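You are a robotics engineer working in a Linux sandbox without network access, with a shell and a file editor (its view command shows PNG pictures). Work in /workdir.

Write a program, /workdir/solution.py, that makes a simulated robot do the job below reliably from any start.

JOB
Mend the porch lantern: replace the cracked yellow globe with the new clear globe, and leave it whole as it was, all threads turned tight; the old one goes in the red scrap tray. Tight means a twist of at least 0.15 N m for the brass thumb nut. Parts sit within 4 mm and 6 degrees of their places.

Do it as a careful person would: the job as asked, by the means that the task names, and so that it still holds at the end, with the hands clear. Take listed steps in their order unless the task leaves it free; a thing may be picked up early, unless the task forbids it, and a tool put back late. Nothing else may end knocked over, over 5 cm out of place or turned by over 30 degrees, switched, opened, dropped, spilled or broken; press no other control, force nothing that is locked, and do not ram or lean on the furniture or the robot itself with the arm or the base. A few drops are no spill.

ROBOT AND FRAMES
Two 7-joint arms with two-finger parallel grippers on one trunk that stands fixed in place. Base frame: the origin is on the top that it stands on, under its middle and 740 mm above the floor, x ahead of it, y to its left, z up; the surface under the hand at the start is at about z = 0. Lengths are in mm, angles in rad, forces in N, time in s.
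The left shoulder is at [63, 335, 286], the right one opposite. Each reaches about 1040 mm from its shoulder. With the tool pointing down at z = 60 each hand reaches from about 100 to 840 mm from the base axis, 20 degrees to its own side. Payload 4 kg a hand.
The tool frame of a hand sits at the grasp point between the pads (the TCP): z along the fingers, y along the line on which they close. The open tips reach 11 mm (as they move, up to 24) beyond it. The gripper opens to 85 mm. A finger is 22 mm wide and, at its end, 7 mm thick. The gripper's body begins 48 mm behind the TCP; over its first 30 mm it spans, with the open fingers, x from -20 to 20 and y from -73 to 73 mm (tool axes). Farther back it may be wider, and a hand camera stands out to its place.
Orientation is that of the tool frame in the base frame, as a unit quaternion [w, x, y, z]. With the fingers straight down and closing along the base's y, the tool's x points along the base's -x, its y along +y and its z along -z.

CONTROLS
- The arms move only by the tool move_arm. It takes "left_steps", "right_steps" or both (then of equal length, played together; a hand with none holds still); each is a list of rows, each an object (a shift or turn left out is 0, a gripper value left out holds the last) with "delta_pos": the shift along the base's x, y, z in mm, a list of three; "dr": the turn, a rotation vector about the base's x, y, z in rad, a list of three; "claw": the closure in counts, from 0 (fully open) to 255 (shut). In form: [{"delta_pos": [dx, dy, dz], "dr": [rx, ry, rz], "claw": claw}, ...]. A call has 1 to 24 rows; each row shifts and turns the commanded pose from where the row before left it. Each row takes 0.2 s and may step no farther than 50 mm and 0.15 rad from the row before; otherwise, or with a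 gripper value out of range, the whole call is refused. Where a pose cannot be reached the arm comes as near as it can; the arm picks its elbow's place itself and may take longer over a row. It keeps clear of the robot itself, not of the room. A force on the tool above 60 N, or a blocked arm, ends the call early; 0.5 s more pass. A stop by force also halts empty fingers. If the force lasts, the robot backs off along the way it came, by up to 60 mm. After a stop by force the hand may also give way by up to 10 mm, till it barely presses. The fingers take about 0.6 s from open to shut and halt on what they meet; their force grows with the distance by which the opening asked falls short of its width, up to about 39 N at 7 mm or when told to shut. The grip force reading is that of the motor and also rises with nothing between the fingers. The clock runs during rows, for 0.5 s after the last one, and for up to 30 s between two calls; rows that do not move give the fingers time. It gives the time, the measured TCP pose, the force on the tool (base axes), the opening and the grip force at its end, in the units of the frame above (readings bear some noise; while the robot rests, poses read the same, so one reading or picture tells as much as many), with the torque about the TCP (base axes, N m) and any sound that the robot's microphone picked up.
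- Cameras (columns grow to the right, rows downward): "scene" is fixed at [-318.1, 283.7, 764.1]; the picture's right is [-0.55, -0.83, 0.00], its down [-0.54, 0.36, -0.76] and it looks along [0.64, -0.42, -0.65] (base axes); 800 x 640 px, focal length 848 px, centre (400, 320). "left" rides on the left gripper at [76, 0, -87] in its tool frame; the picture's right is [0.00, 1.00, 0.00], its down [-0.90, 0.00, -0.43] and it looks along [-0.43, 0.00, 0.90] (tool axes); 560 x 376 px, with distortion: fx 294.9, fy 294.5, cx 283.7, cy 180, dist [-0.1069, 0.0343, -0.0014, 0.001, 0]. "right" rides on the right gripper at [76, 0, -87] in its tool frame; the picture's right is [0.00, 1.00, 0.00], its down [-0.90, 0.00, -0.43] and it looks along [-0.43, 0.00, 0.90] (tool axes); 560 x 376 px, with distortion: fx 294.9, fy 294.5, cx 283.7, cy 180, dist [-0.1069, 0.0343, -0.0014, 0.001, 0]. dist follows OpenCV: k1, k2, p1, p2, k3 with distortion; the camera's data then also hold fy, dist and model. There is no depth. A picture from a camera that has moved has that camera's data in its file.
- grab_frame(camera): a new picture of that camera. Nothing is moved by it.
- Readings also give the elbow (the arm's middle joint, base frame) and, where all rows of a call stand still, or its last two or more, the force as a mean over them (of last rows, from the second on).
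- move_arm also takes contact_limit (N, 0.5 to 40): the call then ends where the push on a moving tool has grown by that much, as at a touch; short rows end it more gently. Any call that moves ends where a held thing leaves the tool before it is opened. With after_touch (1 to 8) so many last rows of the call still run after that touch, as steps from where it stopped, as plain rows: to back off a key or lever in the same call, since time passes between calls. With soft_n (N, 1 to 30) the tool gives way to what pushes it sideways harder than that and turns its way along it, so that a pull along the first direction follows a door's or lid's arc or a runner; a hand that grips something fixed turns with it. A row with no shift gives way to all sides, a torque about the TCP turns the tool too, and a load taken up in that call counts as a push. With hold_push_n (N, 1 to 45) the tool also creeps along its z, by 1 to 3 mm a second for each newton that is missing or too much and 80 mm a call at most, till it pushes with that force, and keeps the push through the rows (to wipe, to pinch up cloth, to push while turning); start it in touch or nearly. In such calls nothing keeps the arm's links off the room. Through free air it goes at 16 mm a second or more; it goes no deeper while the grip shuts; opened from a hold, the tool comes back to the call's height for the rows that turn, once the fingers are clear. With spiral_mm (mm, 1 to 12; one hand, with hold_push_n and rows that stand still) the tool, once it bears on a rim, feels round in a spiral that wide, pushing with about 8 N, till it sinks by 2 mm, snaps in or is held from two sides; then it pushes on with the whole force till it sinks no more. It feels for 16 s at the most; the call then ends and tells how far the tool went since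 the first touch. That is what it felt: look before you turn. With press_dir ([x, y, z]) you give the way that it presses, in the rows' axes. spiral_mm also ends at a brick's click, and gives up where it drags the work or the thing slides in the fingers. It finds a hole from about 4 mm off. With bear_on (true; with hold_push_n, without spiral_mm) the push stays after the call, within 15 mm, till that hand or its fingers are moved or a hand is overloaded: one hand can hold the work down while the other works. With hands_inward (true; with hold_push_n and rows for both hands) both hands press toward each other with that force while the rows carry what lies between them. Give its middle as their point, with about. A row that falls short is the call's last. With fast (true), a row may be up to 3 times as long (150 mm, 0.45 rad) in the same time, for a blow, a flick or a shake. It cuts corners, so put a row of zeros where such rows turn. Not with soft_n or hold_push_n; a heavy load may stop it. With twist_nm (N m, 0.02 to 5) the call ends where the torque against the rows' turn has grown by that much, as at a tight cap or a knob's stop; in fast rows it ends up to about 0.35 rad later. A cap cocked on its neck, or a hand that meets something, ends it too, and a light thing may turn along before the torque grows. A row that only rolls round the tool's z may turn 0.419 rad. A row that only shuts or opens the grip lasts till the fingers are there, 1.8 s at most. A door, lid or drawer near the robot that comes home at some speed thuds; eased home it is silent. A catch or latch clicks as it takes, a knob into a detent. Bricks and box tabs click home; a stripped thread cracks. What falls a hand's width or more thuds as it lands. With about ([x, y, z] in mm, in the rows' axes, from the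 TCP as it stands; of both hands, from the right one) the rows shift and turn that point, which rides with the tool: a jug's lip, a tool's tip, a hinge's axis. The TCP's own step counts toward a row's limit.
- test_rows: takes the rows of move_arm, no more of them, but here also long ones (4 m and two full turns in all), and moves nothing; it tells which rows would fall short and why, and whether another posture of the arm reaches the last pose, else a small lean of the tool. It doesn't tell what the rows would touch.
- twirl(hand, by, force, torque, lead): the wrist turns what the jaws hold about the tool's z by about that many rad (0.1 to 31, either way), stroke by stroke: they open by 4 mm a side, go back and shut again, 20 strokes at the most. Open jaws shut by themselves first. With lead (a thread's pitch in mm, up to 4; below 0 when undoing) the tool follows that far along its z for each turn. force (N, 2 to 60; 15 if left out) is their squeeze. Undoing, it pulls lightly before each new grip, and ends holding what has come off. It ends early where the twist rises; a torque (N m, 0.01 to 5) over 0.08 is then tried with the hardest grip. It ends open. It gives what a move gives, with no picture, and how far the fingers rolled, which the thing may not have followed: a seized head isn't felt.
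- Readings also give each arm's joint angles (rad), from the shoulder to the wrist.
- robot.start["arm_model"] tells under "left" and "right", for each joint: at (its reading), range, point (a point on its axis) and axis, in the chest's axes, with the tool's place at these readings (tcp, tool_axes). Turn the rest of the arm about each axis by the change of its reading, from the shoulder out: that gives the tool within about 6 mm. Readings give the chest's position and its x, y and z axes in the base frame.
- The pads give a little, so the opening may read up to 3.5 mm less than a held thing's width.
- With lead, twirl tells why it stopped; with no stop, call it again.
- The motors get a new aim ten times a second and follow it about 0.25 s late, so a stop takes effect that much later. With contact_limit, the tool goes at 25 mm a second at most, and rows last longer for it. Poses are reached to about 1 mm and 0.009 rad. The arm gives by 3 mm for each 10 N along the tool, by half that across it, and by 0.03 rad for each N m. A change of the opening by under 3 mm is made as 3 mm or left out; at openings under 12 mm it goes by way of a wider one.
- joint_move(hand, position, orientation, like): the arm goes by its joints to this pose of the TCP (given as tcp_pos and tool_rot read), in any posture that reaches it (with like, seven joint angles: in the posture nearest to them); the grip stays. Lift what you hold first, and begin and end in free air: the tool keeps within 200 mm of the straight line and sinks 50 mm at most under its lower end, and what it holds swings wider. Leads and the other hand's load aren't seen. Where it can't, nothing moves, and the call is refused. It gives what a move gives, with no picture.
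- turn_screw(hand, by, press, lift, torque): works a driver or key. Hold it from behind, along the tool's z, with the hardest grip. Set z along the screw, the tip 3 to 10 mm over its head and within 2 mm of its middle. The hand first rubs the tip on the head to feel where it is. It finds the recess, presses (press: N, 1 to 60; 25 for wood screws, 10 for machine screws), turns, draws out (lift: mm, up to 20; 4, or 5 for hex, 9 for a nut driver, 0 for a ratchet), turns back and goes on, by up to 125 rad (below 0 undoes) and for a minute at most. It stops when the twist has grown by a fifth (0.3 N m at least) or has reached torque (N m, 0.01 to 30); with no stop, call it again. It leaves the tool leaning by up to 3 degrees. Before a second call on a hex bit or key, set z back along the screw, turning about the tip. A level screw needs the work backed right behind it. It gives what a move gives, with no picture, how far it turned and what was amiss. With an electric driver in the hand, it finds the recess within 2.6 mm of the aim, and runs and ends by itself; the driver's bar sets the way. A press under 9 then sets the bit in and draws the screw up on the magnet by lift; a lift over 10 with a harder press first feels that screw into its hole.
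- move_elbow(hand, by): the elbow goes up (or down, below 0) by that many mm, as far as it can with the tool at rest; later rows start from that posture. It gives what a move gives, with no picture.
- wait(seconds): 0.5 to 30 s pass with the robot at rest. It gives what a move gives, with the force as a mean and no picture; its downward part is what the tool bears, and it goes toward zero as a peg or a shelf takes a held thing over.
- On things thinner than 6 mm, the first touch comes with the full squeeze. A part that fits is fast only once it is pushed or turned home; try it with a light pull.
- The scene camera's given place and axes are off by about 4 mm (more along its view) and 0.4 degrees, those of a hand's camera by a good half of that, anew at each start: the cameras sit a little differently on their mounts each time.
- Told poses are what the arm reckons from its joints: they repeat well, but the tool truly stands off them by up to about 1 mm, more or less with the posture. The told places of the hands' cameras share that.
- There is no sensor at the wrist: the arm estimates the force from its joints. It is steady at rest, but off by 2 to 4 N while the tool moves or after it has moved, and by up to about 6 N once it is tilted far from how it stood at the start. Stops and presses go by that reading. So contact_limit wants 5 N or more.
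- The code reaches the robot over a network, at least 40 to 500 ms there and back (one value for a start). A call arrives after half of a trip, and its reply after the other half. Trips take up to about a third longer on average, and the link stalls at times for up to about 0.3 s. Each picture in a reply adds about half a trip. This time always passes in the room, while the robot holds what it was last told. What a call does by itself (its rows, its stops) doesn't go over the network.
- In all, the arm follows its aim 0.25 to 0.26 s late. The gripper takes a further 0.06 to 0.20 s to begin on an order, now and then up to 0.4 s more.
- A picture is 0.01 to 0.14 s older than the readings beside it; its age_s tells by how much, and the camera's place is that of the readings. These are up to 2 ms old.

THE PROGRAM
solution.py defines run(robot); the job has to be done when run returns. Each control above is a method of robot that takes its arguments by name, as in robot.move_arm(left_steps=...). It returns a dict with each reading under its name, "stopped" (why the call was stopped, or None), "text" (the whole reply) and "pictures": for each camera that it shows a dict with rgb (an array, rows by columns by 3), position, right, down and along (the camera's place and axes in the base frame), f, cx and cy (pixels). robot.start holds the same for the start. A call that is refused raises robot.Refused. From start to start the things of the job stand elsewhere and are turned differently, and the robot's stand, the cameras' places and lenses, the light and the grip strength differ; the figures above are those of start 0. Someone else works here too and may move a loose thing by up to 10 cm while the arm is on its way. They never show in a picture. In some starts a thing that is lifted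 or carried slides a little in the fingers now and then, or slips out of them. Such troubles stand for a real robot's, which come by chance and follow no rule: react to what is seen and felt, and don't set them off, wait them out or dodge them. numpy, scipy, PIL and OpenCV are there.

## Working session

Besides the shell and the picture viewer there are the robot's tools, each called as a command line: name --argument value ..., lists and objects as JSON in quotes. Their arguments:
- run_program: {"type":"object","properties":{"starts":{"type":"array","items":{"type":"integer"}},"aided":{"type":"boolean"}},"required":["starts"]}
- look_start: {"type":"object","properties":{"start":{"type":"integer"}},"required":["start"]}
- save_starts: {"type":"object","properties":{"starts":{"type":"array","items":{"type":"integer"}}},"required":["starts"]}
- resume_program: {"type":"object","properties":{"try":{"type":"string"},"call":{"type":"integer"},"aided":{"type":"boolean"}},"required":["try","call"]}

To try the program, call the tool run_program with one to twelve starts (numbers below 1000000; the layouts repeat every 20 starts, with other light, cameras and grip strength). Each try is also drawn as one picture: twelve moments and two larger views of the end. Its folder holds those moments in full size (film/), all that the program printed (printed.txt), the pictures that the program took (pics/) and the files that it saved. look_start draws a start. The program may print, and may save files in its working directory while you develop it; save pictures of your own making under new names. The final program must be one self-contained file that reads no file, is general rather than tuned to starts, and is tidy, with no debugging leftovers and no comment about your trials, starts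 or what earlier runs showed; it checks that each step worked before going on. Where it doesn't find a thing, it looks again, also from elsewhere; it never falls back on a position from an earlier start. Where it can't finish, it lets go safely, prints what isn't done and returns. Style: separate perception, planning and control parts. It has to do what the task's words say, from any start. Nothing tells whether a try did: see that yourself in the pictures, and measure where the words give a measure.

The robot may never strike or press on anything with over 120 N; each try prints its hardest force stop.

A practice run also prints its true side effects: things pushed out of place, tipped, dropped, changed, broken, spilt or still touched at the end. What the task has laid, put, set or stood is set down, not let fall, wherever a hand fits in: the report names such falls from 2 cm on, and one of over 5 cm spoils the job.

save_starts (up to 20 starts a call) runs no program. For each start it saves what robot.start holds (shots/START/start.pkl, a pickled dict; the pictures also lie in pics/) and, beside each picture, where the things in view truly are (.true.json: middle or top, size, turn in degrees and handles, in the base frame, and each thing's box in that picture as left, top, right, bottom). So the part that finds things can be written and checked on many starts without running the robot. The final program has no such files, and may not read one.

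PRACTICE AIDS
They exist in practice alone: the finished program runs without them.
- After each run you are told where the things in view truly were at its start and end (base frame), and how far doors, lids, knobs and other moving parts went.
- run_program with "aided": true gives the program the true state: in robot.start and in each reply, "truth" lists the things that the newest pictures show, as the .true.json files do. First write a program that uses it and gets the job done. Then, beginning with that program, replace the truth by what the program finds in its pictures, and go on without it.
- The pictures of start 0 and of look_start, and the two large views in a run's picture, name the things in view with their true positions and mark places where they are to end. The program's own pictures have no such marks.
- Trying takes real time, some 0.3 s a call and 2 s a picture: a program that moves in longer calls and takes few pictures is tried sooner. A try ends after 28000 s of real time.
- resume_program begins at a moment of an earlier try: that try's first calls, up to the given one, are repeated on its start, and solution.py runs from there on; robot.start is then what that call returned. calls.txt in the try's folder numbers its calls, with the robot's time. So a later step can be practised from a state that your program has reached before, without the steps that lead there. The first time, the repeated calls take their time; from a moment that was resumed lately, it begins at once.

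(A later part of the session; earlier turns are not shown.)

View /workdir/viz/scene6.png

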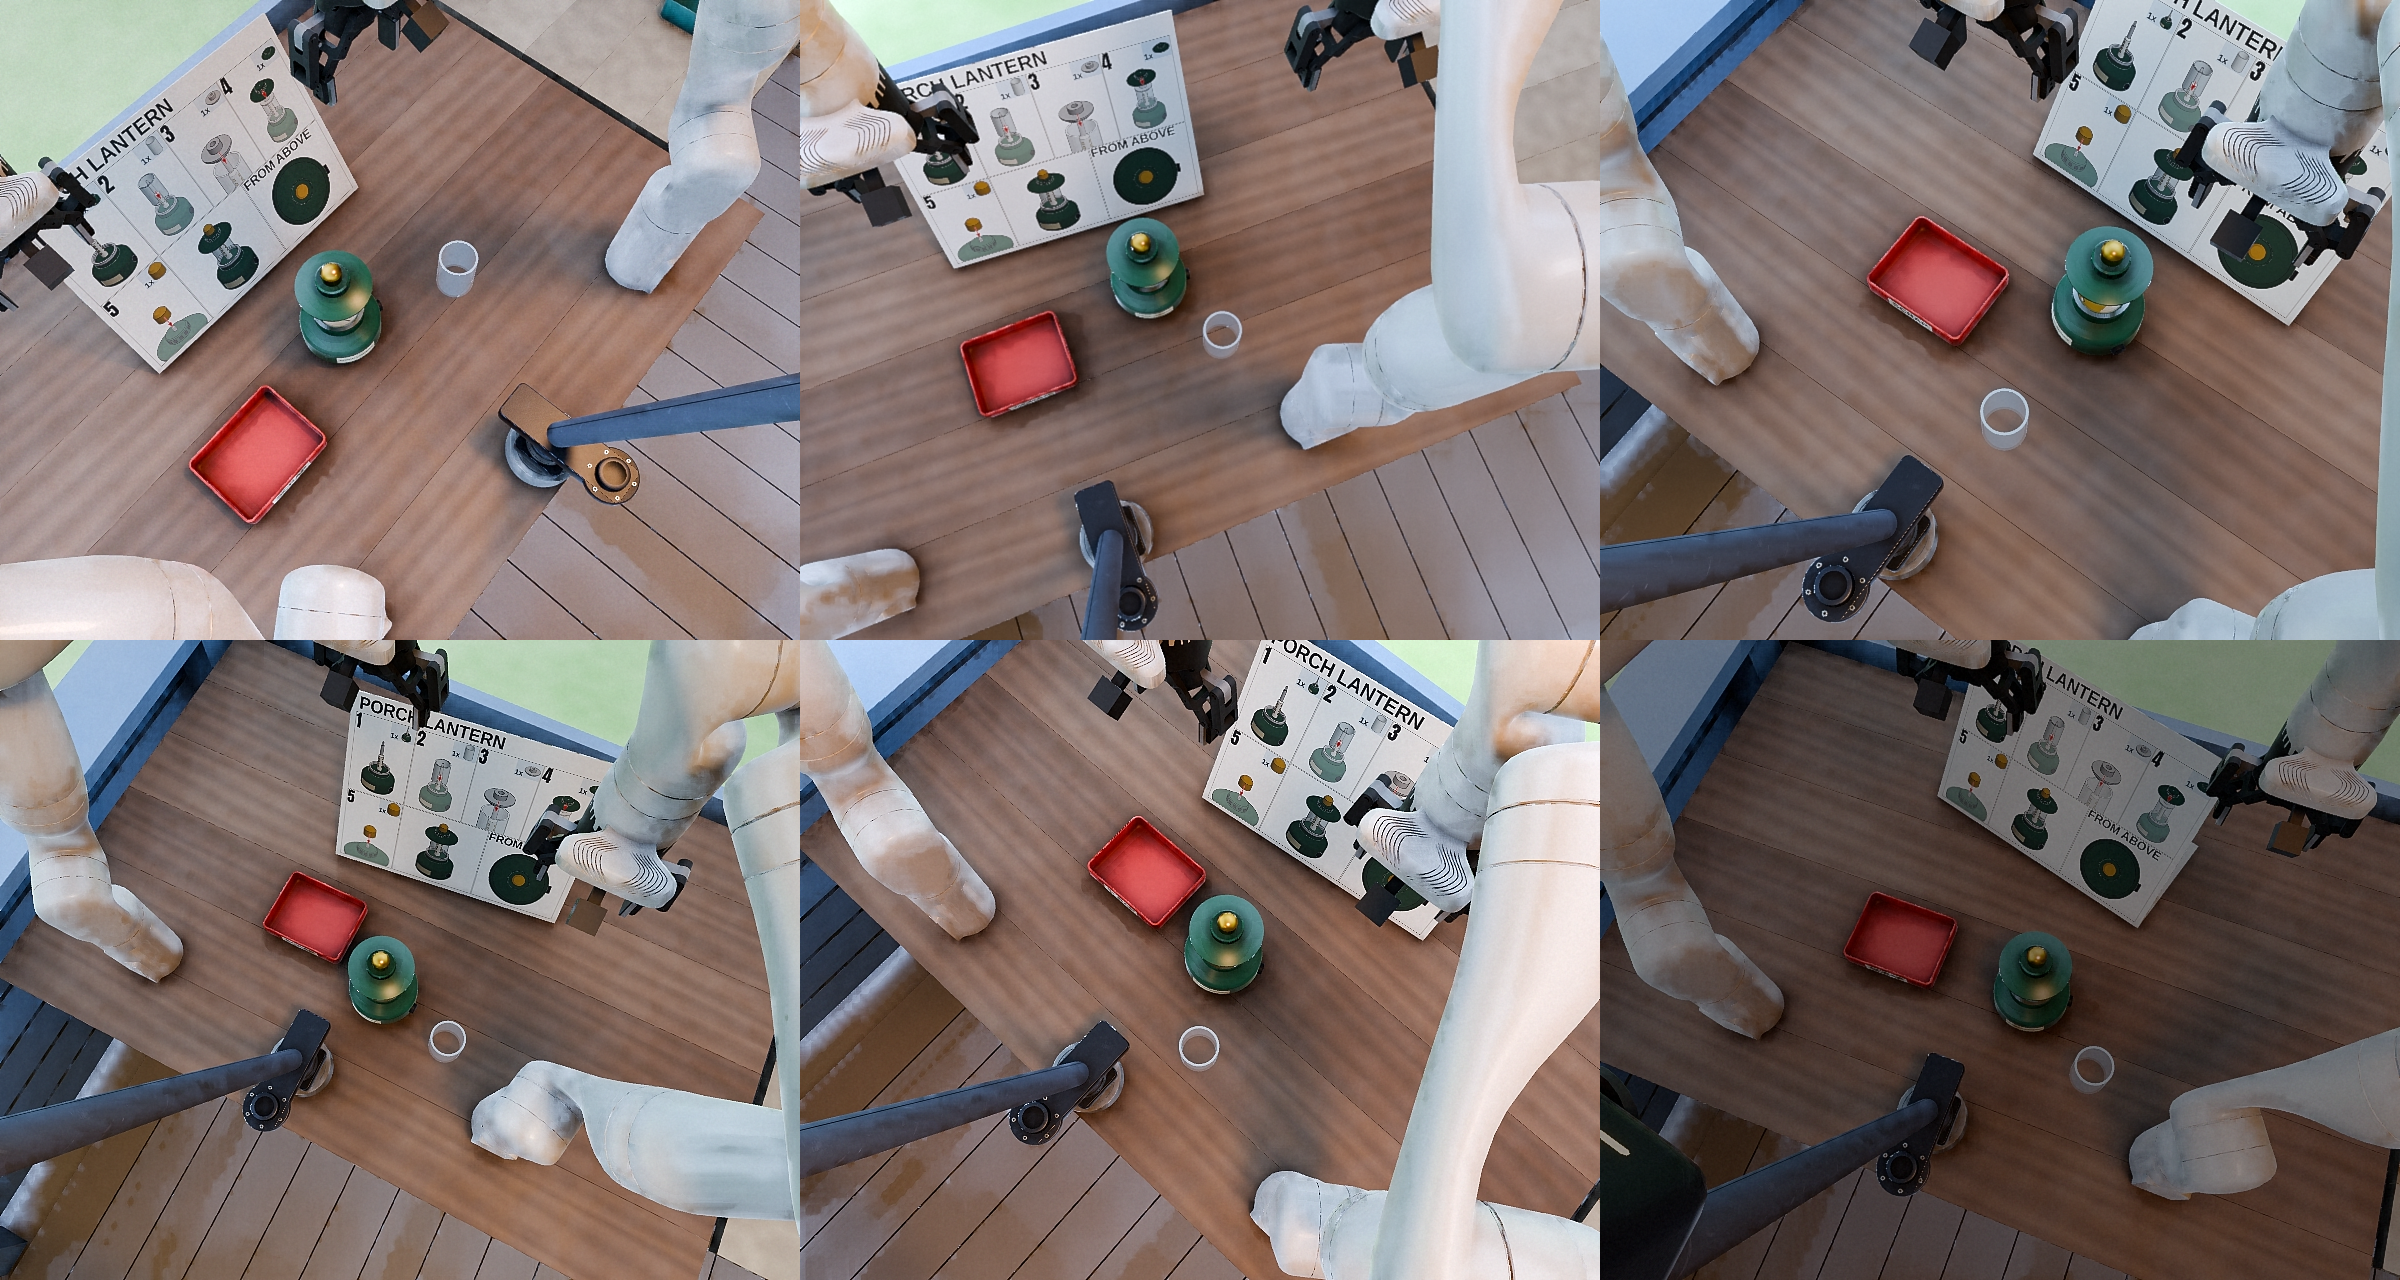

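View /workdir/viz/scene12.png

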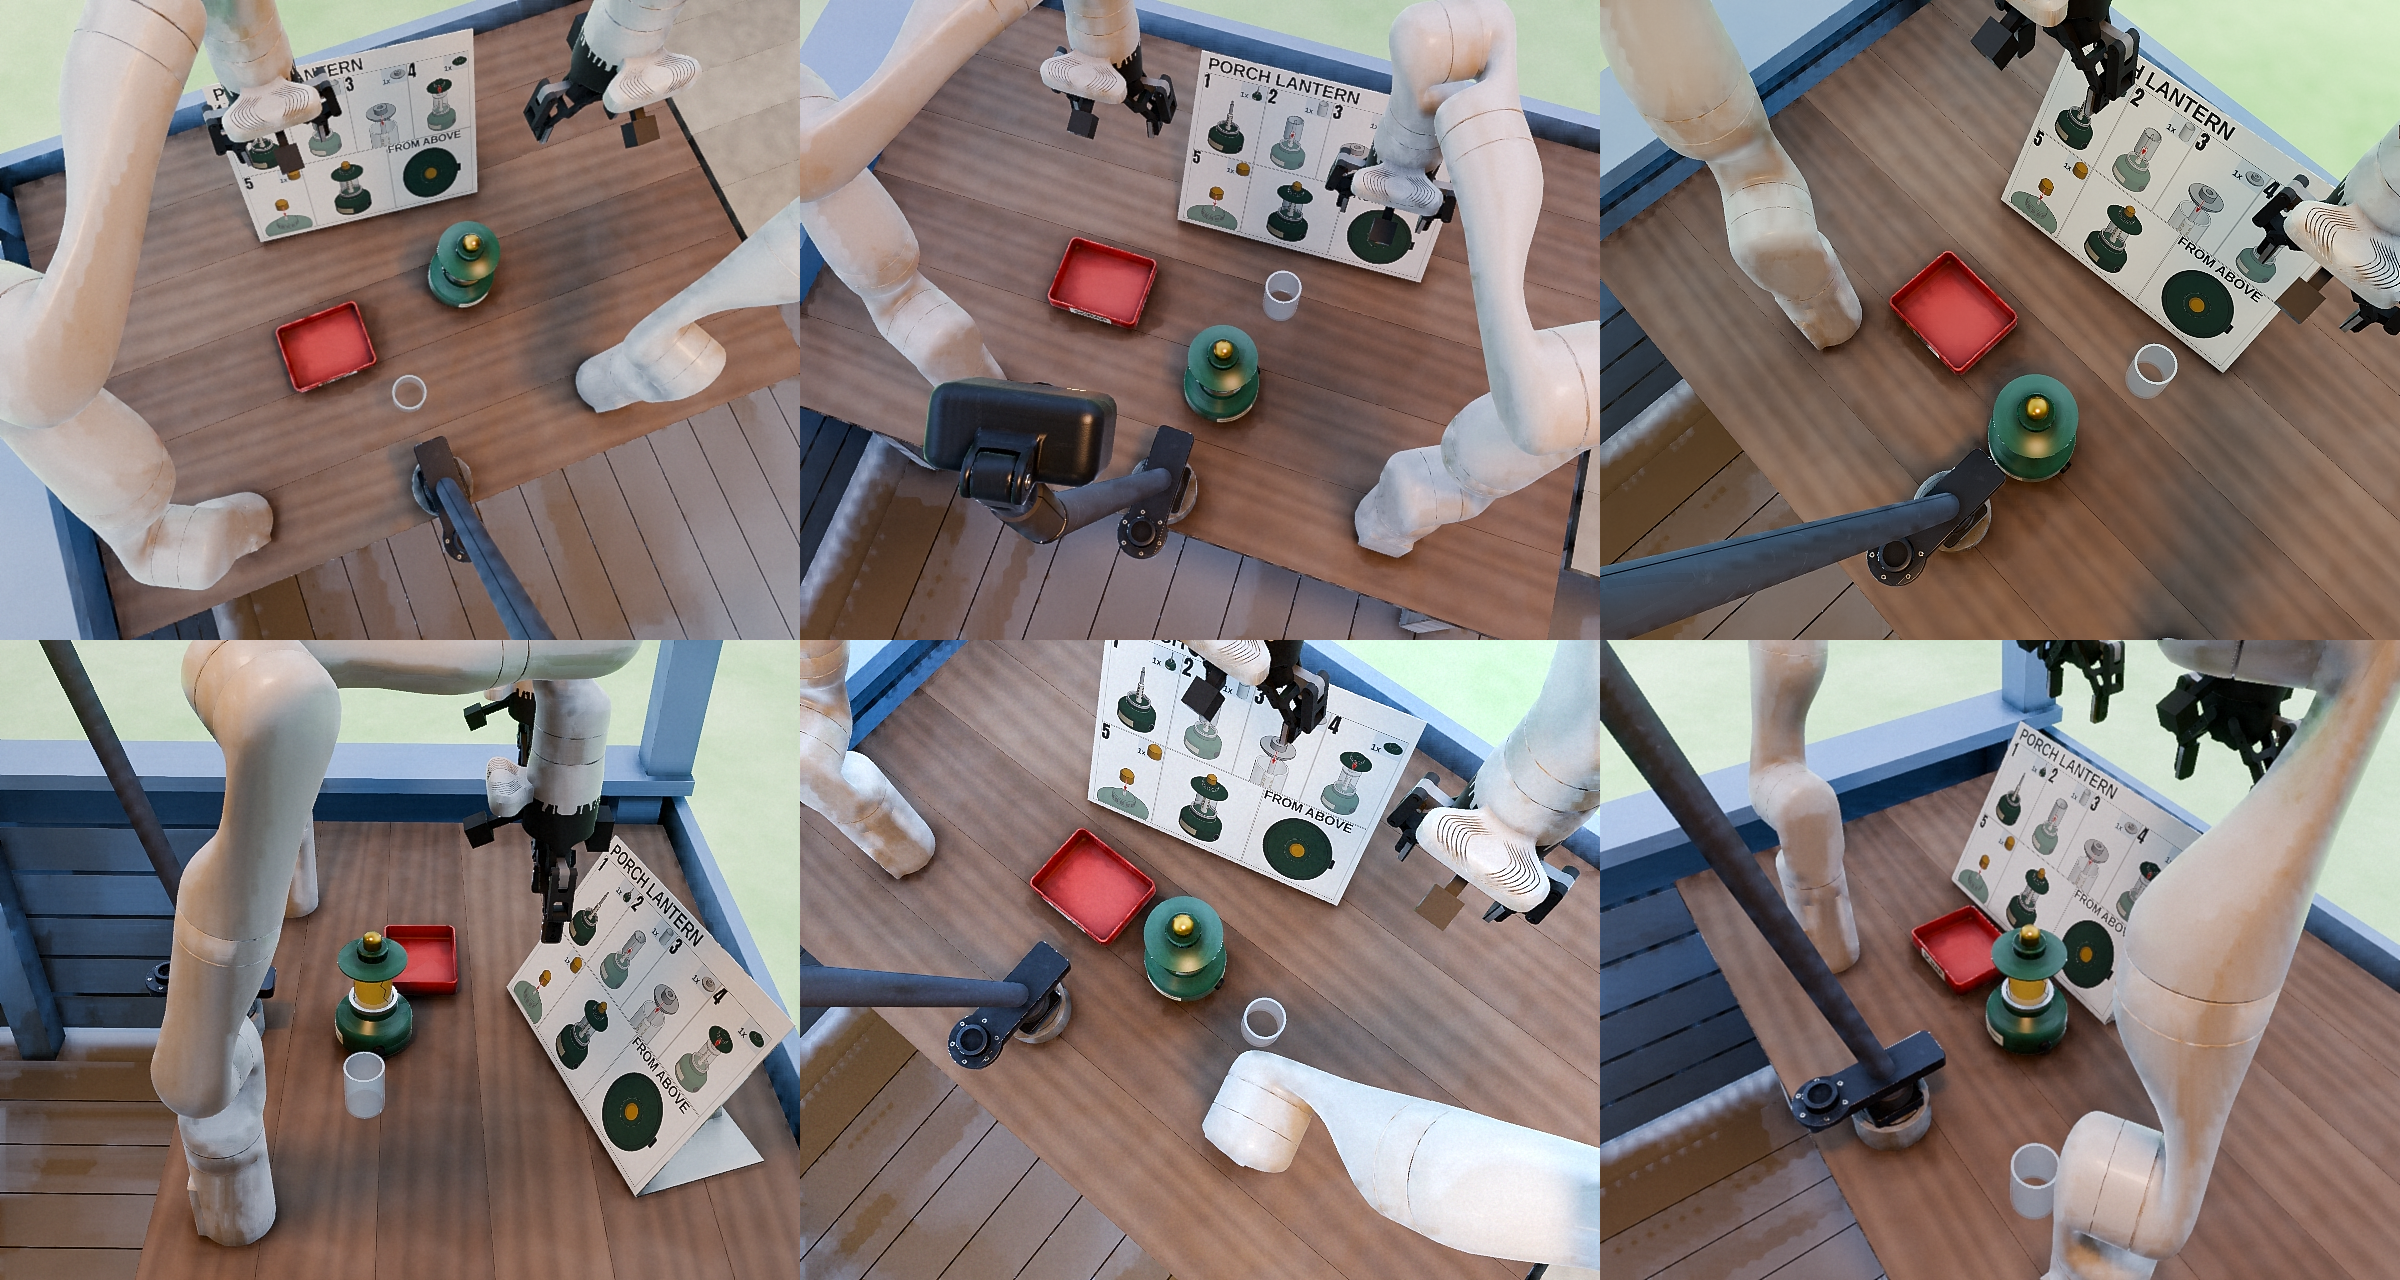

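```bash
cd /workdir; python3 -c "
from PIL import Image
im=Image.open('shots/0/pics/000_scene.png').crop((110,50,510,490)).resize((1600,1760),Image.LANCZOS); im.save('viz/a.png')
"; cat shots/3/pics/000_scene.true.json; echo; cat shots/4/pics/000_left.true.json; cat shots/3/pics/000_scene.json
```

```text
{"time_s": 0.0, "things": [{"name": "lantern base", "centre": [261.0, -42.0, 91.0], "size": [122.0, 116.0, 182.0], "yaw": 94.0, "tilt": 0, "foot_top_z": [0.0, 182.0], "box": [421, 364, 479, 430]}, {"name": "clear globe", "centre": [128.0, 125.0, 38.0], "size": [56.0, 56.0, 75.0], "yaw": 21.0, "tilt": 0, "foot_top_z": [0.0, 75.0], "box": [551, 340, 595, 377]}, {"name": "lantern hood", "centre": [261.0, -45.0, 161.0], "size": [100.0, 100.0, 25.0], "yaw": 94.0, "tilt": 0, "foot_top_z": [148.0, 173.0], "box": [429, 360, 494, 425]}, {"name": "brass thumb nut", "centre": [261.0, -45.0, 184.0], "size": [26.0, 26.0, 22.0], "yaw": 94.0, "tilt": 0, "foot_top_z": [173.0, 195.0], "box": [455, 382, 473, 400]}, {"name": "cracked yellow globe", "centre": [261.0, -45.0, 110.0], "size": [56.0, 56.0, 75.0], "yaw": 94.0, "tilt": 0, "foot_top_z": [72.0, 147.0]}, {"name": "scrap", "top": [68.0, -140.0, 4.0], "size": [144.0, 114.0], "yaw": 97.0}]}
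{"time_s": 0.0, "things": [{"name": "lantern base", "centre": [289.0, -114.0, 91.0], "size": [122.0, 116.0, 182.0], "yaw": -124.0, "tilt": 0, "foot_top_z": [0.0, 182.0], "box": [166, -28, 242, 22]}, {"name": "clear globe", "centre": [32.0, -92.0, 38.0], "size": [56.0, 56.0, 75.0], "yaw": 1.0, "tilt": 0, "foot_top_z": [0.0, 75.0]}, {"name": "lantern hood", "centre": [291.0, -111.0, 161.0], "size": [100.0, 100.0, 25.0], "yaw": -124.0, "tilt": 0, "foot_top_z": [148.0, 173.0], "box": [124, -27, 211, 6]}, {"name": "brass thumb nut", "centre": [291.0, -111.0, 184.0], "size": [26.0, 26.0, 22.0], "yaw": -124.0, "tilt": 0, "foot_top_z": [173.0, 195.0]}, {"name": "cracked yellow globe", "centre": [291.0, -111.0, 110.0], "size": [56.0, 56.0, 75.0], "yaw": -124.0, "tilt": 0, "foot_top_z": [72.0, 147.0]}, {"name": "scrap", "top": [240.0, 105.0, 4.0], "size": [144.0, 114.0], "yaw": -90.0}, {"name": "lantern leaflet", "centre": [563.0, -28.0, 133.0], "size": [420.0, 193.0, 265.0], "yaw": -91.0, "tilt": 0, "foot_top_z": [0.0, 265.0], "box": [63, 100, 444, 289]}]}{"position": [348.2, -114.6, 1092.0], "right": [-0.3581, 0.9337, 0.0], "down": [0.9184, 0.3522, -0.1805], "along": [-0.1685, -0.0646, -0.9836], "f": 612.7, "cx": 400.0, "cy": 320.0, "age_s": 0.115}
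```

View /workdir/viz/a.png

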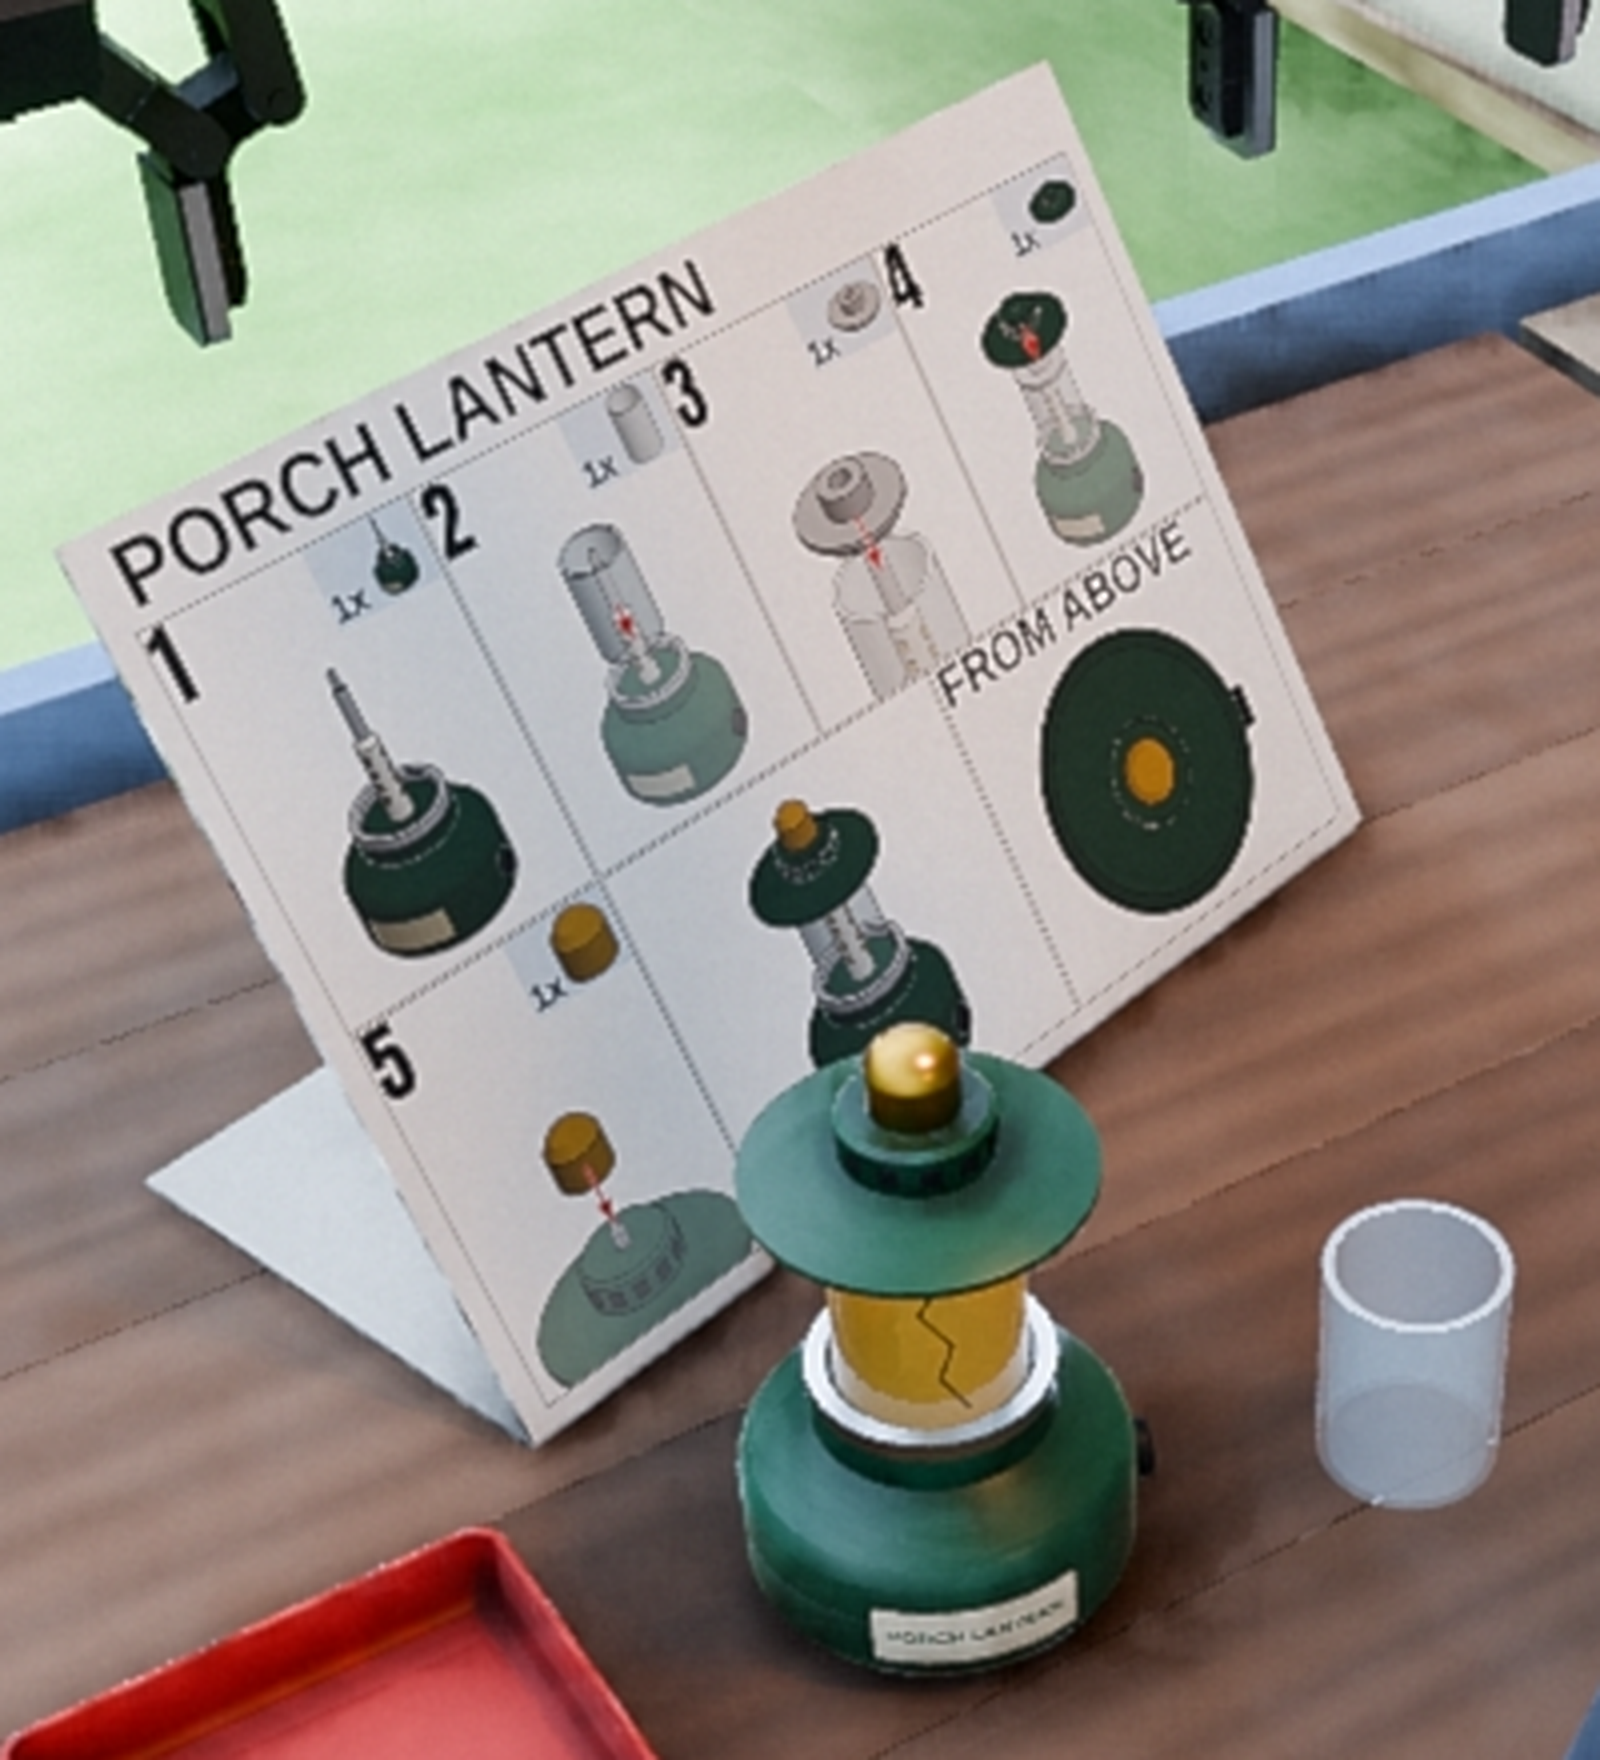

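```bash
mkdir -p /workdir/dev; cd /workdir; cat > dev/xlib.py <<'E'
import numpy as np, pickle, math
from scipy.spatial.transform import Rotation as Rot
DOWN=np.diag([-1.,1.,-1.])
def Rz(a): return Rot.from_rotvec([0,0,a]).as_matrix()
def q2R(q): return Rot.from_quat([q[1],q[2],q[3],q[0]]).as_matrix()
def R2q(R):
    q=Rot.from_matrix(R).as_quat(); return [float(q[3]),float(q[0]),float(q[1]),float(q[2])]
class X:
    def __init__(s,robot):
        s.r=robot; s.last=robot.start; s.n=0; s.truth={}
        s.up(robot.start)
    def up(s,r):
        if 'left_tcp_pos' in r: s.last=r
        tr=r.get('truth') or []
        if isinstance(tr,dict): tr=tr.get('things',[])
        for t in tr: s.truth[t['name']]=t
        return r
    def pos(s,h): return np.array(s.last[h+'_tcp_pos'],float)
    def R(s,h): return q2R(s.last[h+'_tool_rot'])
    def show(s,h,tag=''):
        r=s.last
        print(tag,'t',r['time_s'],h,r[h+'_tcp_pos'],r[h+'_tool_rot'],'F',r[h+'_force'],'T',r[h+'_torque'],'op',r[h+'_opening'],r[h+'_finger_force'],'stop',r['stopped'],'pics',list(r.get('pictures',{})))
    def go(s,h,p=None,R=None,claw=None,step=40,rstep=0.14,**kw):
        d=np.zeros(3) if p is None else np.array(p,float)-s.pos(h)
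        w=np.zeros(3) if R is None else Rot.from_matrix(R@s.R(h).T).as_rotvec()
        n=max(1,math.ceil(np.linalg.norm(d)/step),math.ceil(np.linalg.norm(w)/rstep))
        row={'delta_pos':(d/n).tolist(),'dr':(w/n).tolist()}
        if claw is not None: row['claw']=int(claw)
        while n>0:
            k=min(n,24); n-=k
            r=s.up(s.r.move_arm(**{h+'_steps':[row]*k},**kw))
            if r['stopped']: break
        return r
    def claw(s,h,c): return s.up(s.r.move_arm(**{h+'_steps':[{'claw':int(c)}]}))
    def pic(s,cam,name):
        r=s.up(s.r.grab_frame(camera=cam))
        p=dict(r['pictures'][cam]); p['truth']=r.get('truth'); 
        if cam!='scene': p['tcp']=s.pos(cam); p['R']=s.R(cam)
        pickle.dump(p,open(name+'.pkl','wb'))
        return p
    def camat(s,h,eye,target,up=(0,0,1)):
        a=np.array(target,float)-eye; a/=np.linalg.norm(a)
        rt=np.cross(a,up); rt/=np.linalg.norm(rt); dn=np.cross(a,rt)
        C=np.array([[0,1,0],[-0.9032,0,-0.4292],[-0.4292,0,0.9032]]).T
        R=np.column_stack([rt,dn,a])@C.T
        return np.array(eye)-R@np.array([76,0,-87.]),R
E
cat > dev/e1.py <<'E'
def run(robot):
    x=X(robot); h='right'
    print(type(robot.start.get('truth')))
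    n=np.array(x.truth['brass thumb nut']['centre'])
    r=x.go(h,[n[0],n[1],300],DOWN); print(r['text']); print(r.keys()); x.show(h)
    r=x.go(h,[n[0],n[1],300],DOWN); x.show(h)
    r=x.go(h,[n[0],n[1],300],DOWN); x.show(h)
    x.pic(h,'top300')
    r=robot.grab_frame(camera=h); print(r['text'],r.keys())
    x.go(h,[n[0],n[1],230],DOWN); x.show(h)
    x.pic(h,'top230')
    for c in (60,100,140):
        x.claw(h,c); x.show(h,'claw%d'%c)
    x.go(h,[n[0],n[1],199],DOWN,step=10,contact_limit=8); x.show(h)
    x.pic(h,'top199')
    r=x.up(robot.twirl(hand=h,by=-3,force=15,lead=-1.0)); print(r['text'])
    x.pic('scene','s1')
    r=x.up(robot.twirl(hand=h,by=-25,force=15,lead=-1.0)); print(r['text'])
    x.pic('scene','s2'); x.pic(h,'after')
    print(x.truth)
E
cat dev/xlib.py dev/e1.py > solution.py
```

```text
(no output)
```

run_program --starts '[0]' --aided true

```text
start 0: the program ran to its end; ended at 128 s after 17 calls; force stops 0; side effects: none; picture: runs/002_start0/film.png
truly, at the start (base frame, mm): lantern base middle [292.0, -40.0, 91.0], turned -109.0 degrees; clear globe middle [248.0, -177.0, 38.0], turned 119.0 degrees; lantern hood middle [293.0, -37.0, 161.0], turned -109.0 degrees; brass thumb nut middle [293.0, -38.0, 184.0], turned -109.0 degrees; cracked yellow globe middle [293.0, -38.0, 110.0], turned -109.0 degrees; scrap top [290.0, 155.0, 4.0], turned -90.0 degrees; lantern leaflet middle [545.0, -124.0, 133.0], turned -73.0 degrees; red scrap tray middle [290.0, 155.0, 15.0], turned -90.0 degrees
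truly, at the end (base frame, mm): lantern base middle [292.0, -40.0, 91.0], turned -109.0 degrees; clear globe middle [248.0, -177.0, 38.0], turned 119.0 degrees; lantern hood middle [293.0, -37.0, 161.0], turned -108.0 degrees; brass thumb nut middle [293.0, -38.0, 187.0], turned 177.0 degrees; cracked yellow globe middle [293.0, -38.0, 110.0], turned -109.0 degrees; scrap top [290.0, 155.0, 4.0], turned -90.0 degrees; red scrap tray middle [290.0, 155.0, 15.0], turned -90.0 degrees; lantern leaflet middle [545.0, -124.0, 133.0], turned -73.0 degrees
os: [292.7, -37.7, 198.7]
right_tool_rot: [0.004, 0.072, 0.997, 0.003]
right_force: [-0.6, -0.1, 0.3]
right_mean force: [-0.7, -0.15, 0.26]
right_torque: [-0.26, 0.07, -0.06]
right_opening: 38.4
right_finger_force: 0.1
right_joint angles: [0.77, 0.284, -0.162, 1.906, 0.061, 0.946, 2.035]
right_elbow: [147.9, -252.1, 689.9]
chest position: [0.0, -0.1, 285.7]
chest axes: [[1.0, 0.0, 0.0], [0.0, 1.0, 0.0], [0.0, 0.0, 1.0]]
fingers rolled: -3.002
strokes: 4
time_s: 127.3
left_tcp_pos: [349.8, 138.8, 425.8]
left_tool_rot: [0.0, -0.001, 1.0, 0.0]
left_force: [0.1, 0.6, -0.1]
left_mean force: [0.12, 0.54, -0.12]
left_torque: [-0.11, 0.02, 0.03]
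left_opening: 85.2
left_finger_force: 0.1
left_joint angles: [0.489, 0.084, -0.101, 1.391, 0.009, 1.665, 2.552]
left_elbow: [93.1, 318.2, 704.9]
right_tcp_pos: [293.1, -37.9, 201.5]
right_tool_rot: [-0.004, 0.775, -0.631, -0.006]
right_force: [-2.9, -0.8, -1.0]
right_mean force: [-2.86, -0.68, -0.96]
right_torque: [-0.08, -0.37, -0.05]
right_opening: 38.4
right_finger_force: 0.0
right_joint angles: [0.005, 0.895, -1.623, 1.88, 0.909, 1.403, 3.065]
right_elbow: [384.0, -340.1, 554.0]
chest position: [0.0, -0.1, 285.7]
chest axes: [[1.0, 0.0, 0.0], [0.0, 1.0, 0.0], [0.0, 0.0, 1.0]]
fingers rolled: -14.486
strokes: 6
{'lantern base': {'name': 'lantern base', 'centre': [292.0, -40.0, 91.0], 'size': [122.0, 116.0, 182.0], 'yaw': -109.0, 'tilt': 0, 'foot_top_z': [0.0, 182.0]}, 'clear globe': {'name': 'clear globe', 'centre': [248.0, -177.0, 38.0], 'size': [56.0, 56.0, 75.0], 'yaw': 119.0, 'tilt': 0, 'foot_top_z': [0.0, 75.0]}, 'lantern hood': {'name': 'lantern hood', 'centre': [293.0, -37.0, 161.0], 'size': [100.0, 100.0, 25.0], 'yaw': -108.0, 'tilt': 0, 'foot_top_z': [148.0, 173.0]}, 'brass thumb nut': {'name': 'brass thumb nut', 'centre': [293.0, -38.0, 187.0], 'size': [26.0, 26.0, 22.0], 'yaw': 177.0, 'tilt': 0, 'foot_top_z': [176.0, 198.0]}, 'cracked yellow globe': {'name': 'cracked yellow globe', 'centre': [293.0, -38.0, 110.0], 'size': [56.0, 56.0, 75.0], 'yaw': -109.0, 'tilt': 0, 'foot_top_z': [72.0, 147.0]}, 'scrap': {'name': 'scrap', 'top': [290.0, 155.0, 4.0], 'size': [144.0, 114.0], 'yaw': -90.0}, 'lantern leaflet': {'name': 'lantern leaflet', 'centre': [545.0, -124.0, 133.0], 'size': [420.0, 193.0, 265.0], 'yaw': -73.0, 'tilt': 0, 'foot_top_z': [0.0, 265.0]}, 'red scrap tray': {'name': 'red scrap tray', 'centre': [290.0, 155.0, 15.0], 'size': [150.0, 120.0, 30.0],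 'yaw': -90.0, 'tilt': 0, 'foot_top_z': [0.0, 30.0]}}
```

```bash
cd /workdir; ls -R runs/002_start0 | head -80; cat runs/002_start0/calls.txt; head -c 4500 runs/002_start0/printed.txt; ls
```

```text
runs/002_start0:
after.pkl
calls.txt
film
film.png
pics
printed.txt
s1.pkl
s2.pkl
solution.py
top199.pkl
top230.pkl
top300.pkl

runs/002_start0/film:
00_0s.png
01_6s.png
02_6s.png
03_52s.png
04_52s.png
05_53s.png
06_53s.png
07_127s.png
08_127s.png
09_127s.png
10_127s.png
11_128s.png

runs/002_start0/pics:
000_left.json
000_left.png
000_right.json
000_right.png
000_scene.json
000_scene.png
004_right.json
004_right.png
005_right.json
005_right.png
007_right.json
007_right.png
013_right.json
013_right.png
016_scene.json
016_scene.png
019_scene.json
019_scene.png
020_right.json
020_right.png
1 2.0 s move_arm
2 2.8 s move_arm
3 3.6 s move_arm
4 3.7 s grab_frame
5 3.8 s grab_frame
6 4.9 s move_arm
7 5.0 s grab_frame
8 6.1 s move_arm
9 7.0 s move_arm
10 8.3 s move_arm
11 10.1 s move_arm
12 10.2 s grab_frame
13 52.5 s twirl
14 52.6 s grab_frame
15 127.3 s twirl
16 127.4 s grab_frame
17 127.6 s grab_frame
<class 'list'>
time_s: 2.0
left_tcp_pos: [349.8, 138.8, 425.7]
left_tool_rot: [0.0, -0.001, 1.0, 0.0]
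left_force: [0.3, 0.3, 0.1]
left_torque: [-0.06, 0.03, 0.01]
left_opening: 85.2
left_finger_force: 0.1
left_joint angles: [0.49, 0.084, -0.099, 1.391, 0.009, 1.665, 2.552]
left_elbow: [93.1, 318.2, 704.9]
right_tcp_pos: [292.1, -37.3, 299.8]
right_tool_rot: [0.001, -0.001, 1.0, -0.002]
right_force: [0.1, -2.7, 0.1]
right_torque: [0.34, -0.02, 0.02]
right_opening: 85.2
right_finger_force: 0.0
right_joint angles: [0.897, 0.176, -0.002, 1.689, 0.003, 1.279, 2.243]
right_elbow: [110.0, -276.0, 700.1]
right joints allow a turn about the tool's z of: [5.411, -0.873]
chest position: [0.0, -0.1, 285.7]
chest axes: [[1.0, 0.0, 0.0], [0.0, 1.0, 0.0], [0.0, 0.0, 1.0]]
dict_keys(['stopped', 'text', 'time_s', 'left_tcp_pos', 'left_tool_rot', 'left_force', 'left_torque', 'left_opening', 'left_finger_force', 'left_joint angles', 'left_elbow', 'right_tcp_pos', 'right_tool_rot', 'right_force', 'right_torque', 'right_opening', 'right_finger_force', 'right_joint angles', 'right_elbow', "right joints allow a turn about the tool's z of", 'chest position', 'chest axes', 'truth', 'pictures'])
 t 2.0 right [292.1, -37.3, 299.8] [0.001, -0.001, 1.0, -0.002] F [0.1, -2.7, 0.1] T [0.34, -0.02, 0.02] op 85.2 0.0 stop None pics []
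 t 2.8 right [293.5, -38.3, 299.8] [-0.003, -0.001, 1.0, 0.001] F [-1.9, 0.1, 0.8] T [-0.06, -0.17, 0.04] op 85.2 0.0 stop None pics []
 t 3.6 right [293.4, -38.2, 299.5] [0.001, 0.004, 1.0, -0.002] F [-1.6, -0.9, 0.5] T [0.02, -0.15, 0.01] op 85.2 0.0 stop None pics []
taken dict_keys(['stopped', 'text', 'taken', 'truth', 'pictures'])
 t 4.9 right [292.0, -38.1, 230.7] [0.002, -0.001, 1.0, 0.002] F [-2.1, -0.3, -0.1] T [-0.18, -0.49, 0.06] op 85.2 0.1 stop None pics []
claw60 t 6.1 right [292.3, -38.2, 231.0] [0.0, -0.001, 1.0, 0.005] F [-1.6, -1.5, 0.6] T [0.01, -0.42, 0.01] op 65.1 0.0 stop None pics []
claw100 t 7.0 right [292.2, -38.2, 230.9] [0.0, -0.001, 1.0, 0.005] F [-1.6, -1.6, 0.5] T [0.03, -0.43, 0.01] op 52.5 0.1 stop None pics []
claw140 t 8.3 right [292.2, -38.2, 230.9] [0.0, -0.001, 1.0, 0.005] F [-1.6, -1.5, 0.7] T [0.01, -0.44, 0.01] op 38.4 0.0 stop None pics []
 t 10.1 right [293.1, -38.2, 198.2] [0.001, 0.0, 1.0, -0.002] F [-4.1, -0.5, -0.1] T [0.06, -0.58, 0.05] op 38.4 0.0 stop None pics []
time_s: 52.5
left_tcp_pos: [349.8, 138.8, 425.8]
left_tool_rot: [0.0, -0.001, 1.0, 0.0]
left_force: [0.2, 0.2, 0.0]
left_mean force: [0.22, 0.19, -0.03]
left_torque: [-0.05, 0.02, 0.02]
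left_opening: 85.2
left_finger_force: 0.1
left_joint angles: [0.49, 0.084, -0.099, 1.391, 0.009, 1.665, 2.552]
left_elbow: [93.1, 318.2, 704.9]
right_tcp_pos: [292.7, -37.7, 198.7]
right_tool_rot: [0.004, 0.072, 0.997, 0.003]
right_force: [-0.6, -0.1, 0.3]
right_mean force: [-0.7, -0.15, 0.26]
right_torque: [-0.26, 0.07, -0.06]
right_opening: 38.4
right_finger_force: 0.1
right_joint angles: [0.77, 0.284, -0.162, 1.906, 0.061, 0.946, 2.035]
right_elbow: [147.9, -252.1, 689.9]
chest position: [0.0, -0.1, 285.7]
chest axes: [[1.0, 0.0, 0.0], [0.0, 1.0, 0.0], [0.0, 0.0, 1.0]]
fingers rolled: -3.002
strokes: 4
time_s: 127.3
left_tcp_pos: [349.8, 138.8, 425.8]
left_tool_rot: [0.0, -0.001, 1.0, 0.0]
left_force: [0.1, 0.6, -0.1]
left_mean force: [0.12, 0.54, -0.12]
left_torque: [-0.11, 0.02, 0.03]
left_opening: 85.2
left_finger_force: 0.1
left_joint angles: [0.489, 0.084, -0.101, 1.391, 0.009, 1.665, 2.552]
left_elbow: [93.1, 318.2, 704.9]
right_tcp_pos: [293.1, -37.9, 201.5]
right_tool_rot: [-0.004, 0.775, -0.631, -0.006]
right_force: [-2.9, -0.8, -1.0]
right_mean force: [-2.86, -0.68, -0.96]
right_torque: [-0.08, -0.37, -0.05]
right_opening: 38.4
right_finger_force: 0.0
right_joint angles: [0.005, 0.895, -1.623, 1.88, 0.909, 1.403, 3.065]
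right_elbow: [384.0, -340.1, 554.0]
chest position: [0.0, -0.1, 285.7]
chest axes: [[1.0, 0.0, 0.0], [0.0, 1.0, 0.0], [0.0, 0.0, 1.0]]
fingers rolled: -14.486
strokes: 6
{'lantern base': {'name': 'lantern base', 'centre': [292.0, -40.0, 91.0], 'size': [122.0, 116.0, 182.0], 'yaw': -109.0, 'tilt': 0, 'foot_top_z': [0.0, 182.0]}, 'clear globe': {'name': 'clear globe', 'centre': [248.0, -177.0, 38.0], 'size': [56.0, 56.0, 75.0], 'yaw': 119.0, 'tilt': 0, 'foot_top_z': [0.0, 75.0]}, 'lantern hood': {'name': 'lantern hood', 'centre': [293.0, -37.0, 161.0], 'size': [100.0, 100.0, 25.0], 'yaw': -108.0, 'tilt': 0, 'foot_top_z': [148.0, 173.0]}, 'brass thumb nut': {'name': 'brass thumb nut', 'centre': [293.0,dev
pics
runs
shots
solution.py
start0
viz
```

```bash
cd /workdir; cat > dev/mont.py <<'E'
import sys
from PIL import Image
import pickle
def load(f):
    if f.endswith('.pkl'): return Image.fromarray(pickle.load(open(f,'rb'))['rgb'])
    return Image.open(f).convert('RGB')
out,cols,scale=sys.argv[1],int(sys.argv[2]),float(sys.argv[3])
ims=[load(f) for f in sys.argv[4:]]
ims=[i.resize((int(i.width*scale),int(i.height*scale)),Image.LANCZOS) for i in ims]
w=max(i.width for i in ims);h=max(i.height for i in ims)
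rows=(len(ims)+cols-1)//cols
W=Image.new('RGB',(w*cols,h*rows))
for k,i in enumerate(ims): W.paste(i,((k%cols)*w,(k//cols)*h))
W.save(out)
E
R=runs/002_start0; python3 dev/mont.py viz/a.png 2 1.4 $R/top300.pkl $R/top230.pkl $R/top199.pkl $R/after.pkl
```

```text
(no output)
```

View /workdir/viz/a.png

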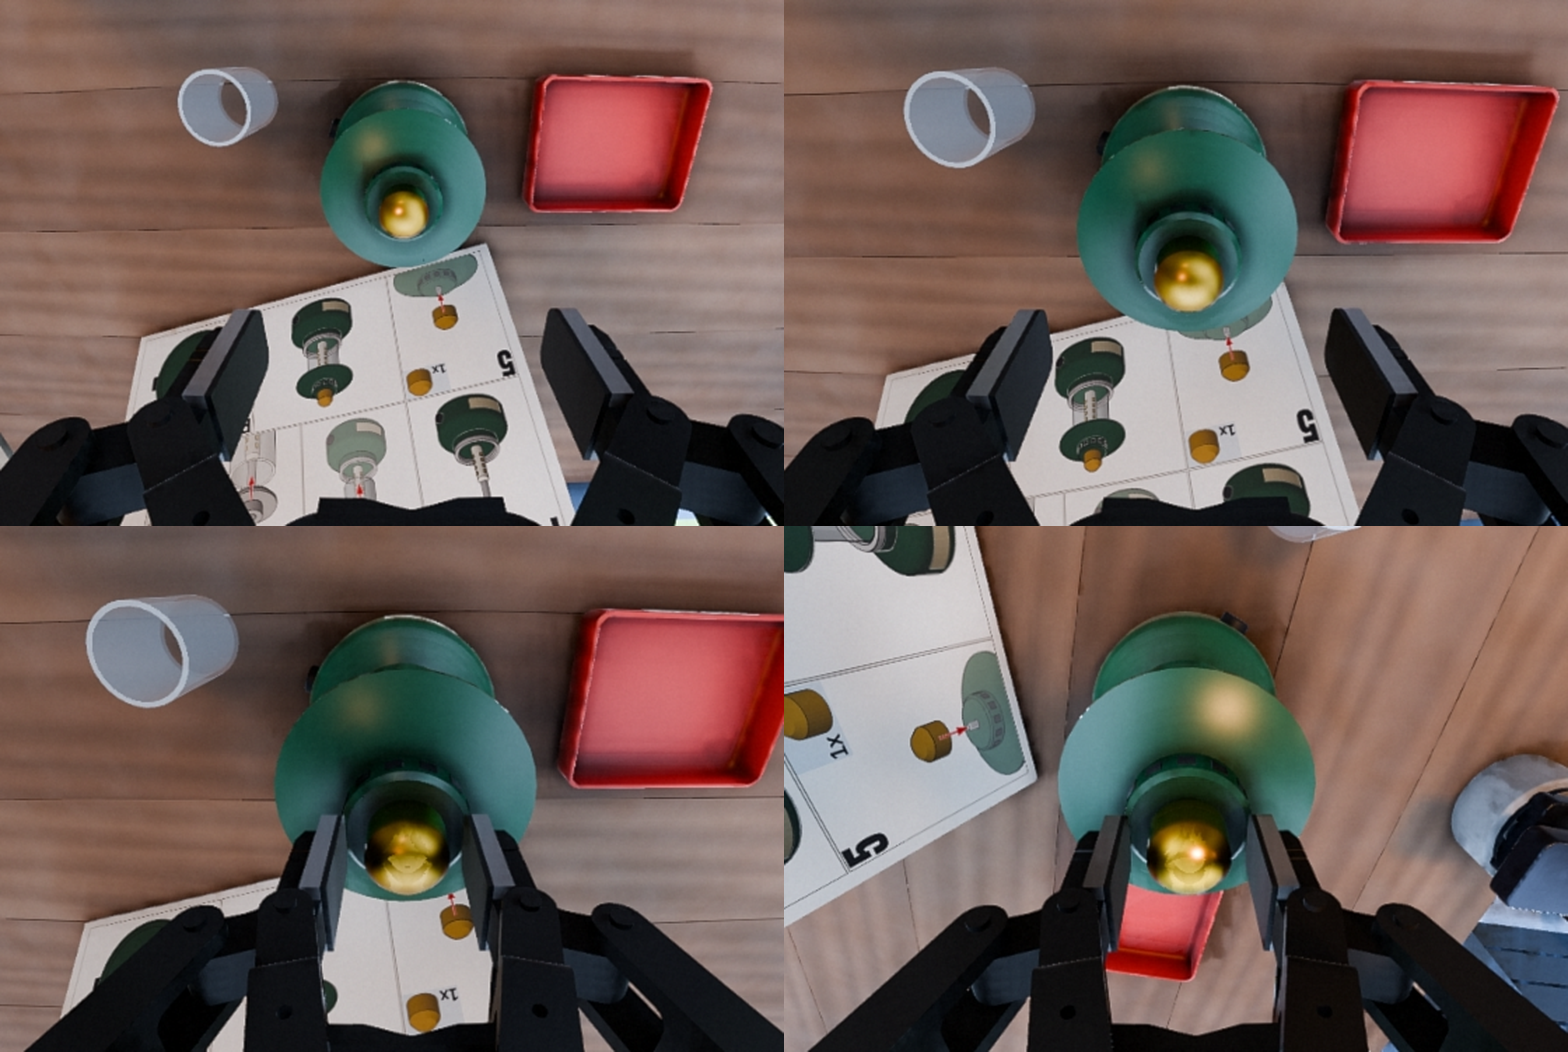

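```bash
cd /workdir; cat > dev/e2.py <<'E'
import time
def run(robot):
    x=X(robot); h='right'; t0=time.time()
    x.last=robot.wait(seconds=0.5)
    c=np.array([293.,-37.7])
    p,R=x.camat('left',np.array([293,200,230.]),[293,-38,130])
    print(p,R)
    print(robot.test_rows(left_steps=[{'delta_pos':(p-x.pos('left')).tolist(),'dr':Rot.from_matrix(R@x.R('left').T).as_rotvec().tolist()}])['text'])
    for k in range(4):
        r=x.up(robot.twirl(hand=h,by=-25,force=15,lead=-1.0)); x.show(h); print(r['text'].split('chest axes')[1], time.time()-t0)
        x.pic(h,'tw%d'%k); print(x.truth['brass thumb nut'])
        if r['right_opening']<30: break
    p=x.pos(h); x.go(h,p+[0,0,40],step=10); x.show(h)
    x.pic(h,'lift');print(x.truth['brass thumb nut'])
    x.pic('scene','s')
E
cat dev/xlib.py dev/e2.py > solution.py
```

```text
(no output)
```

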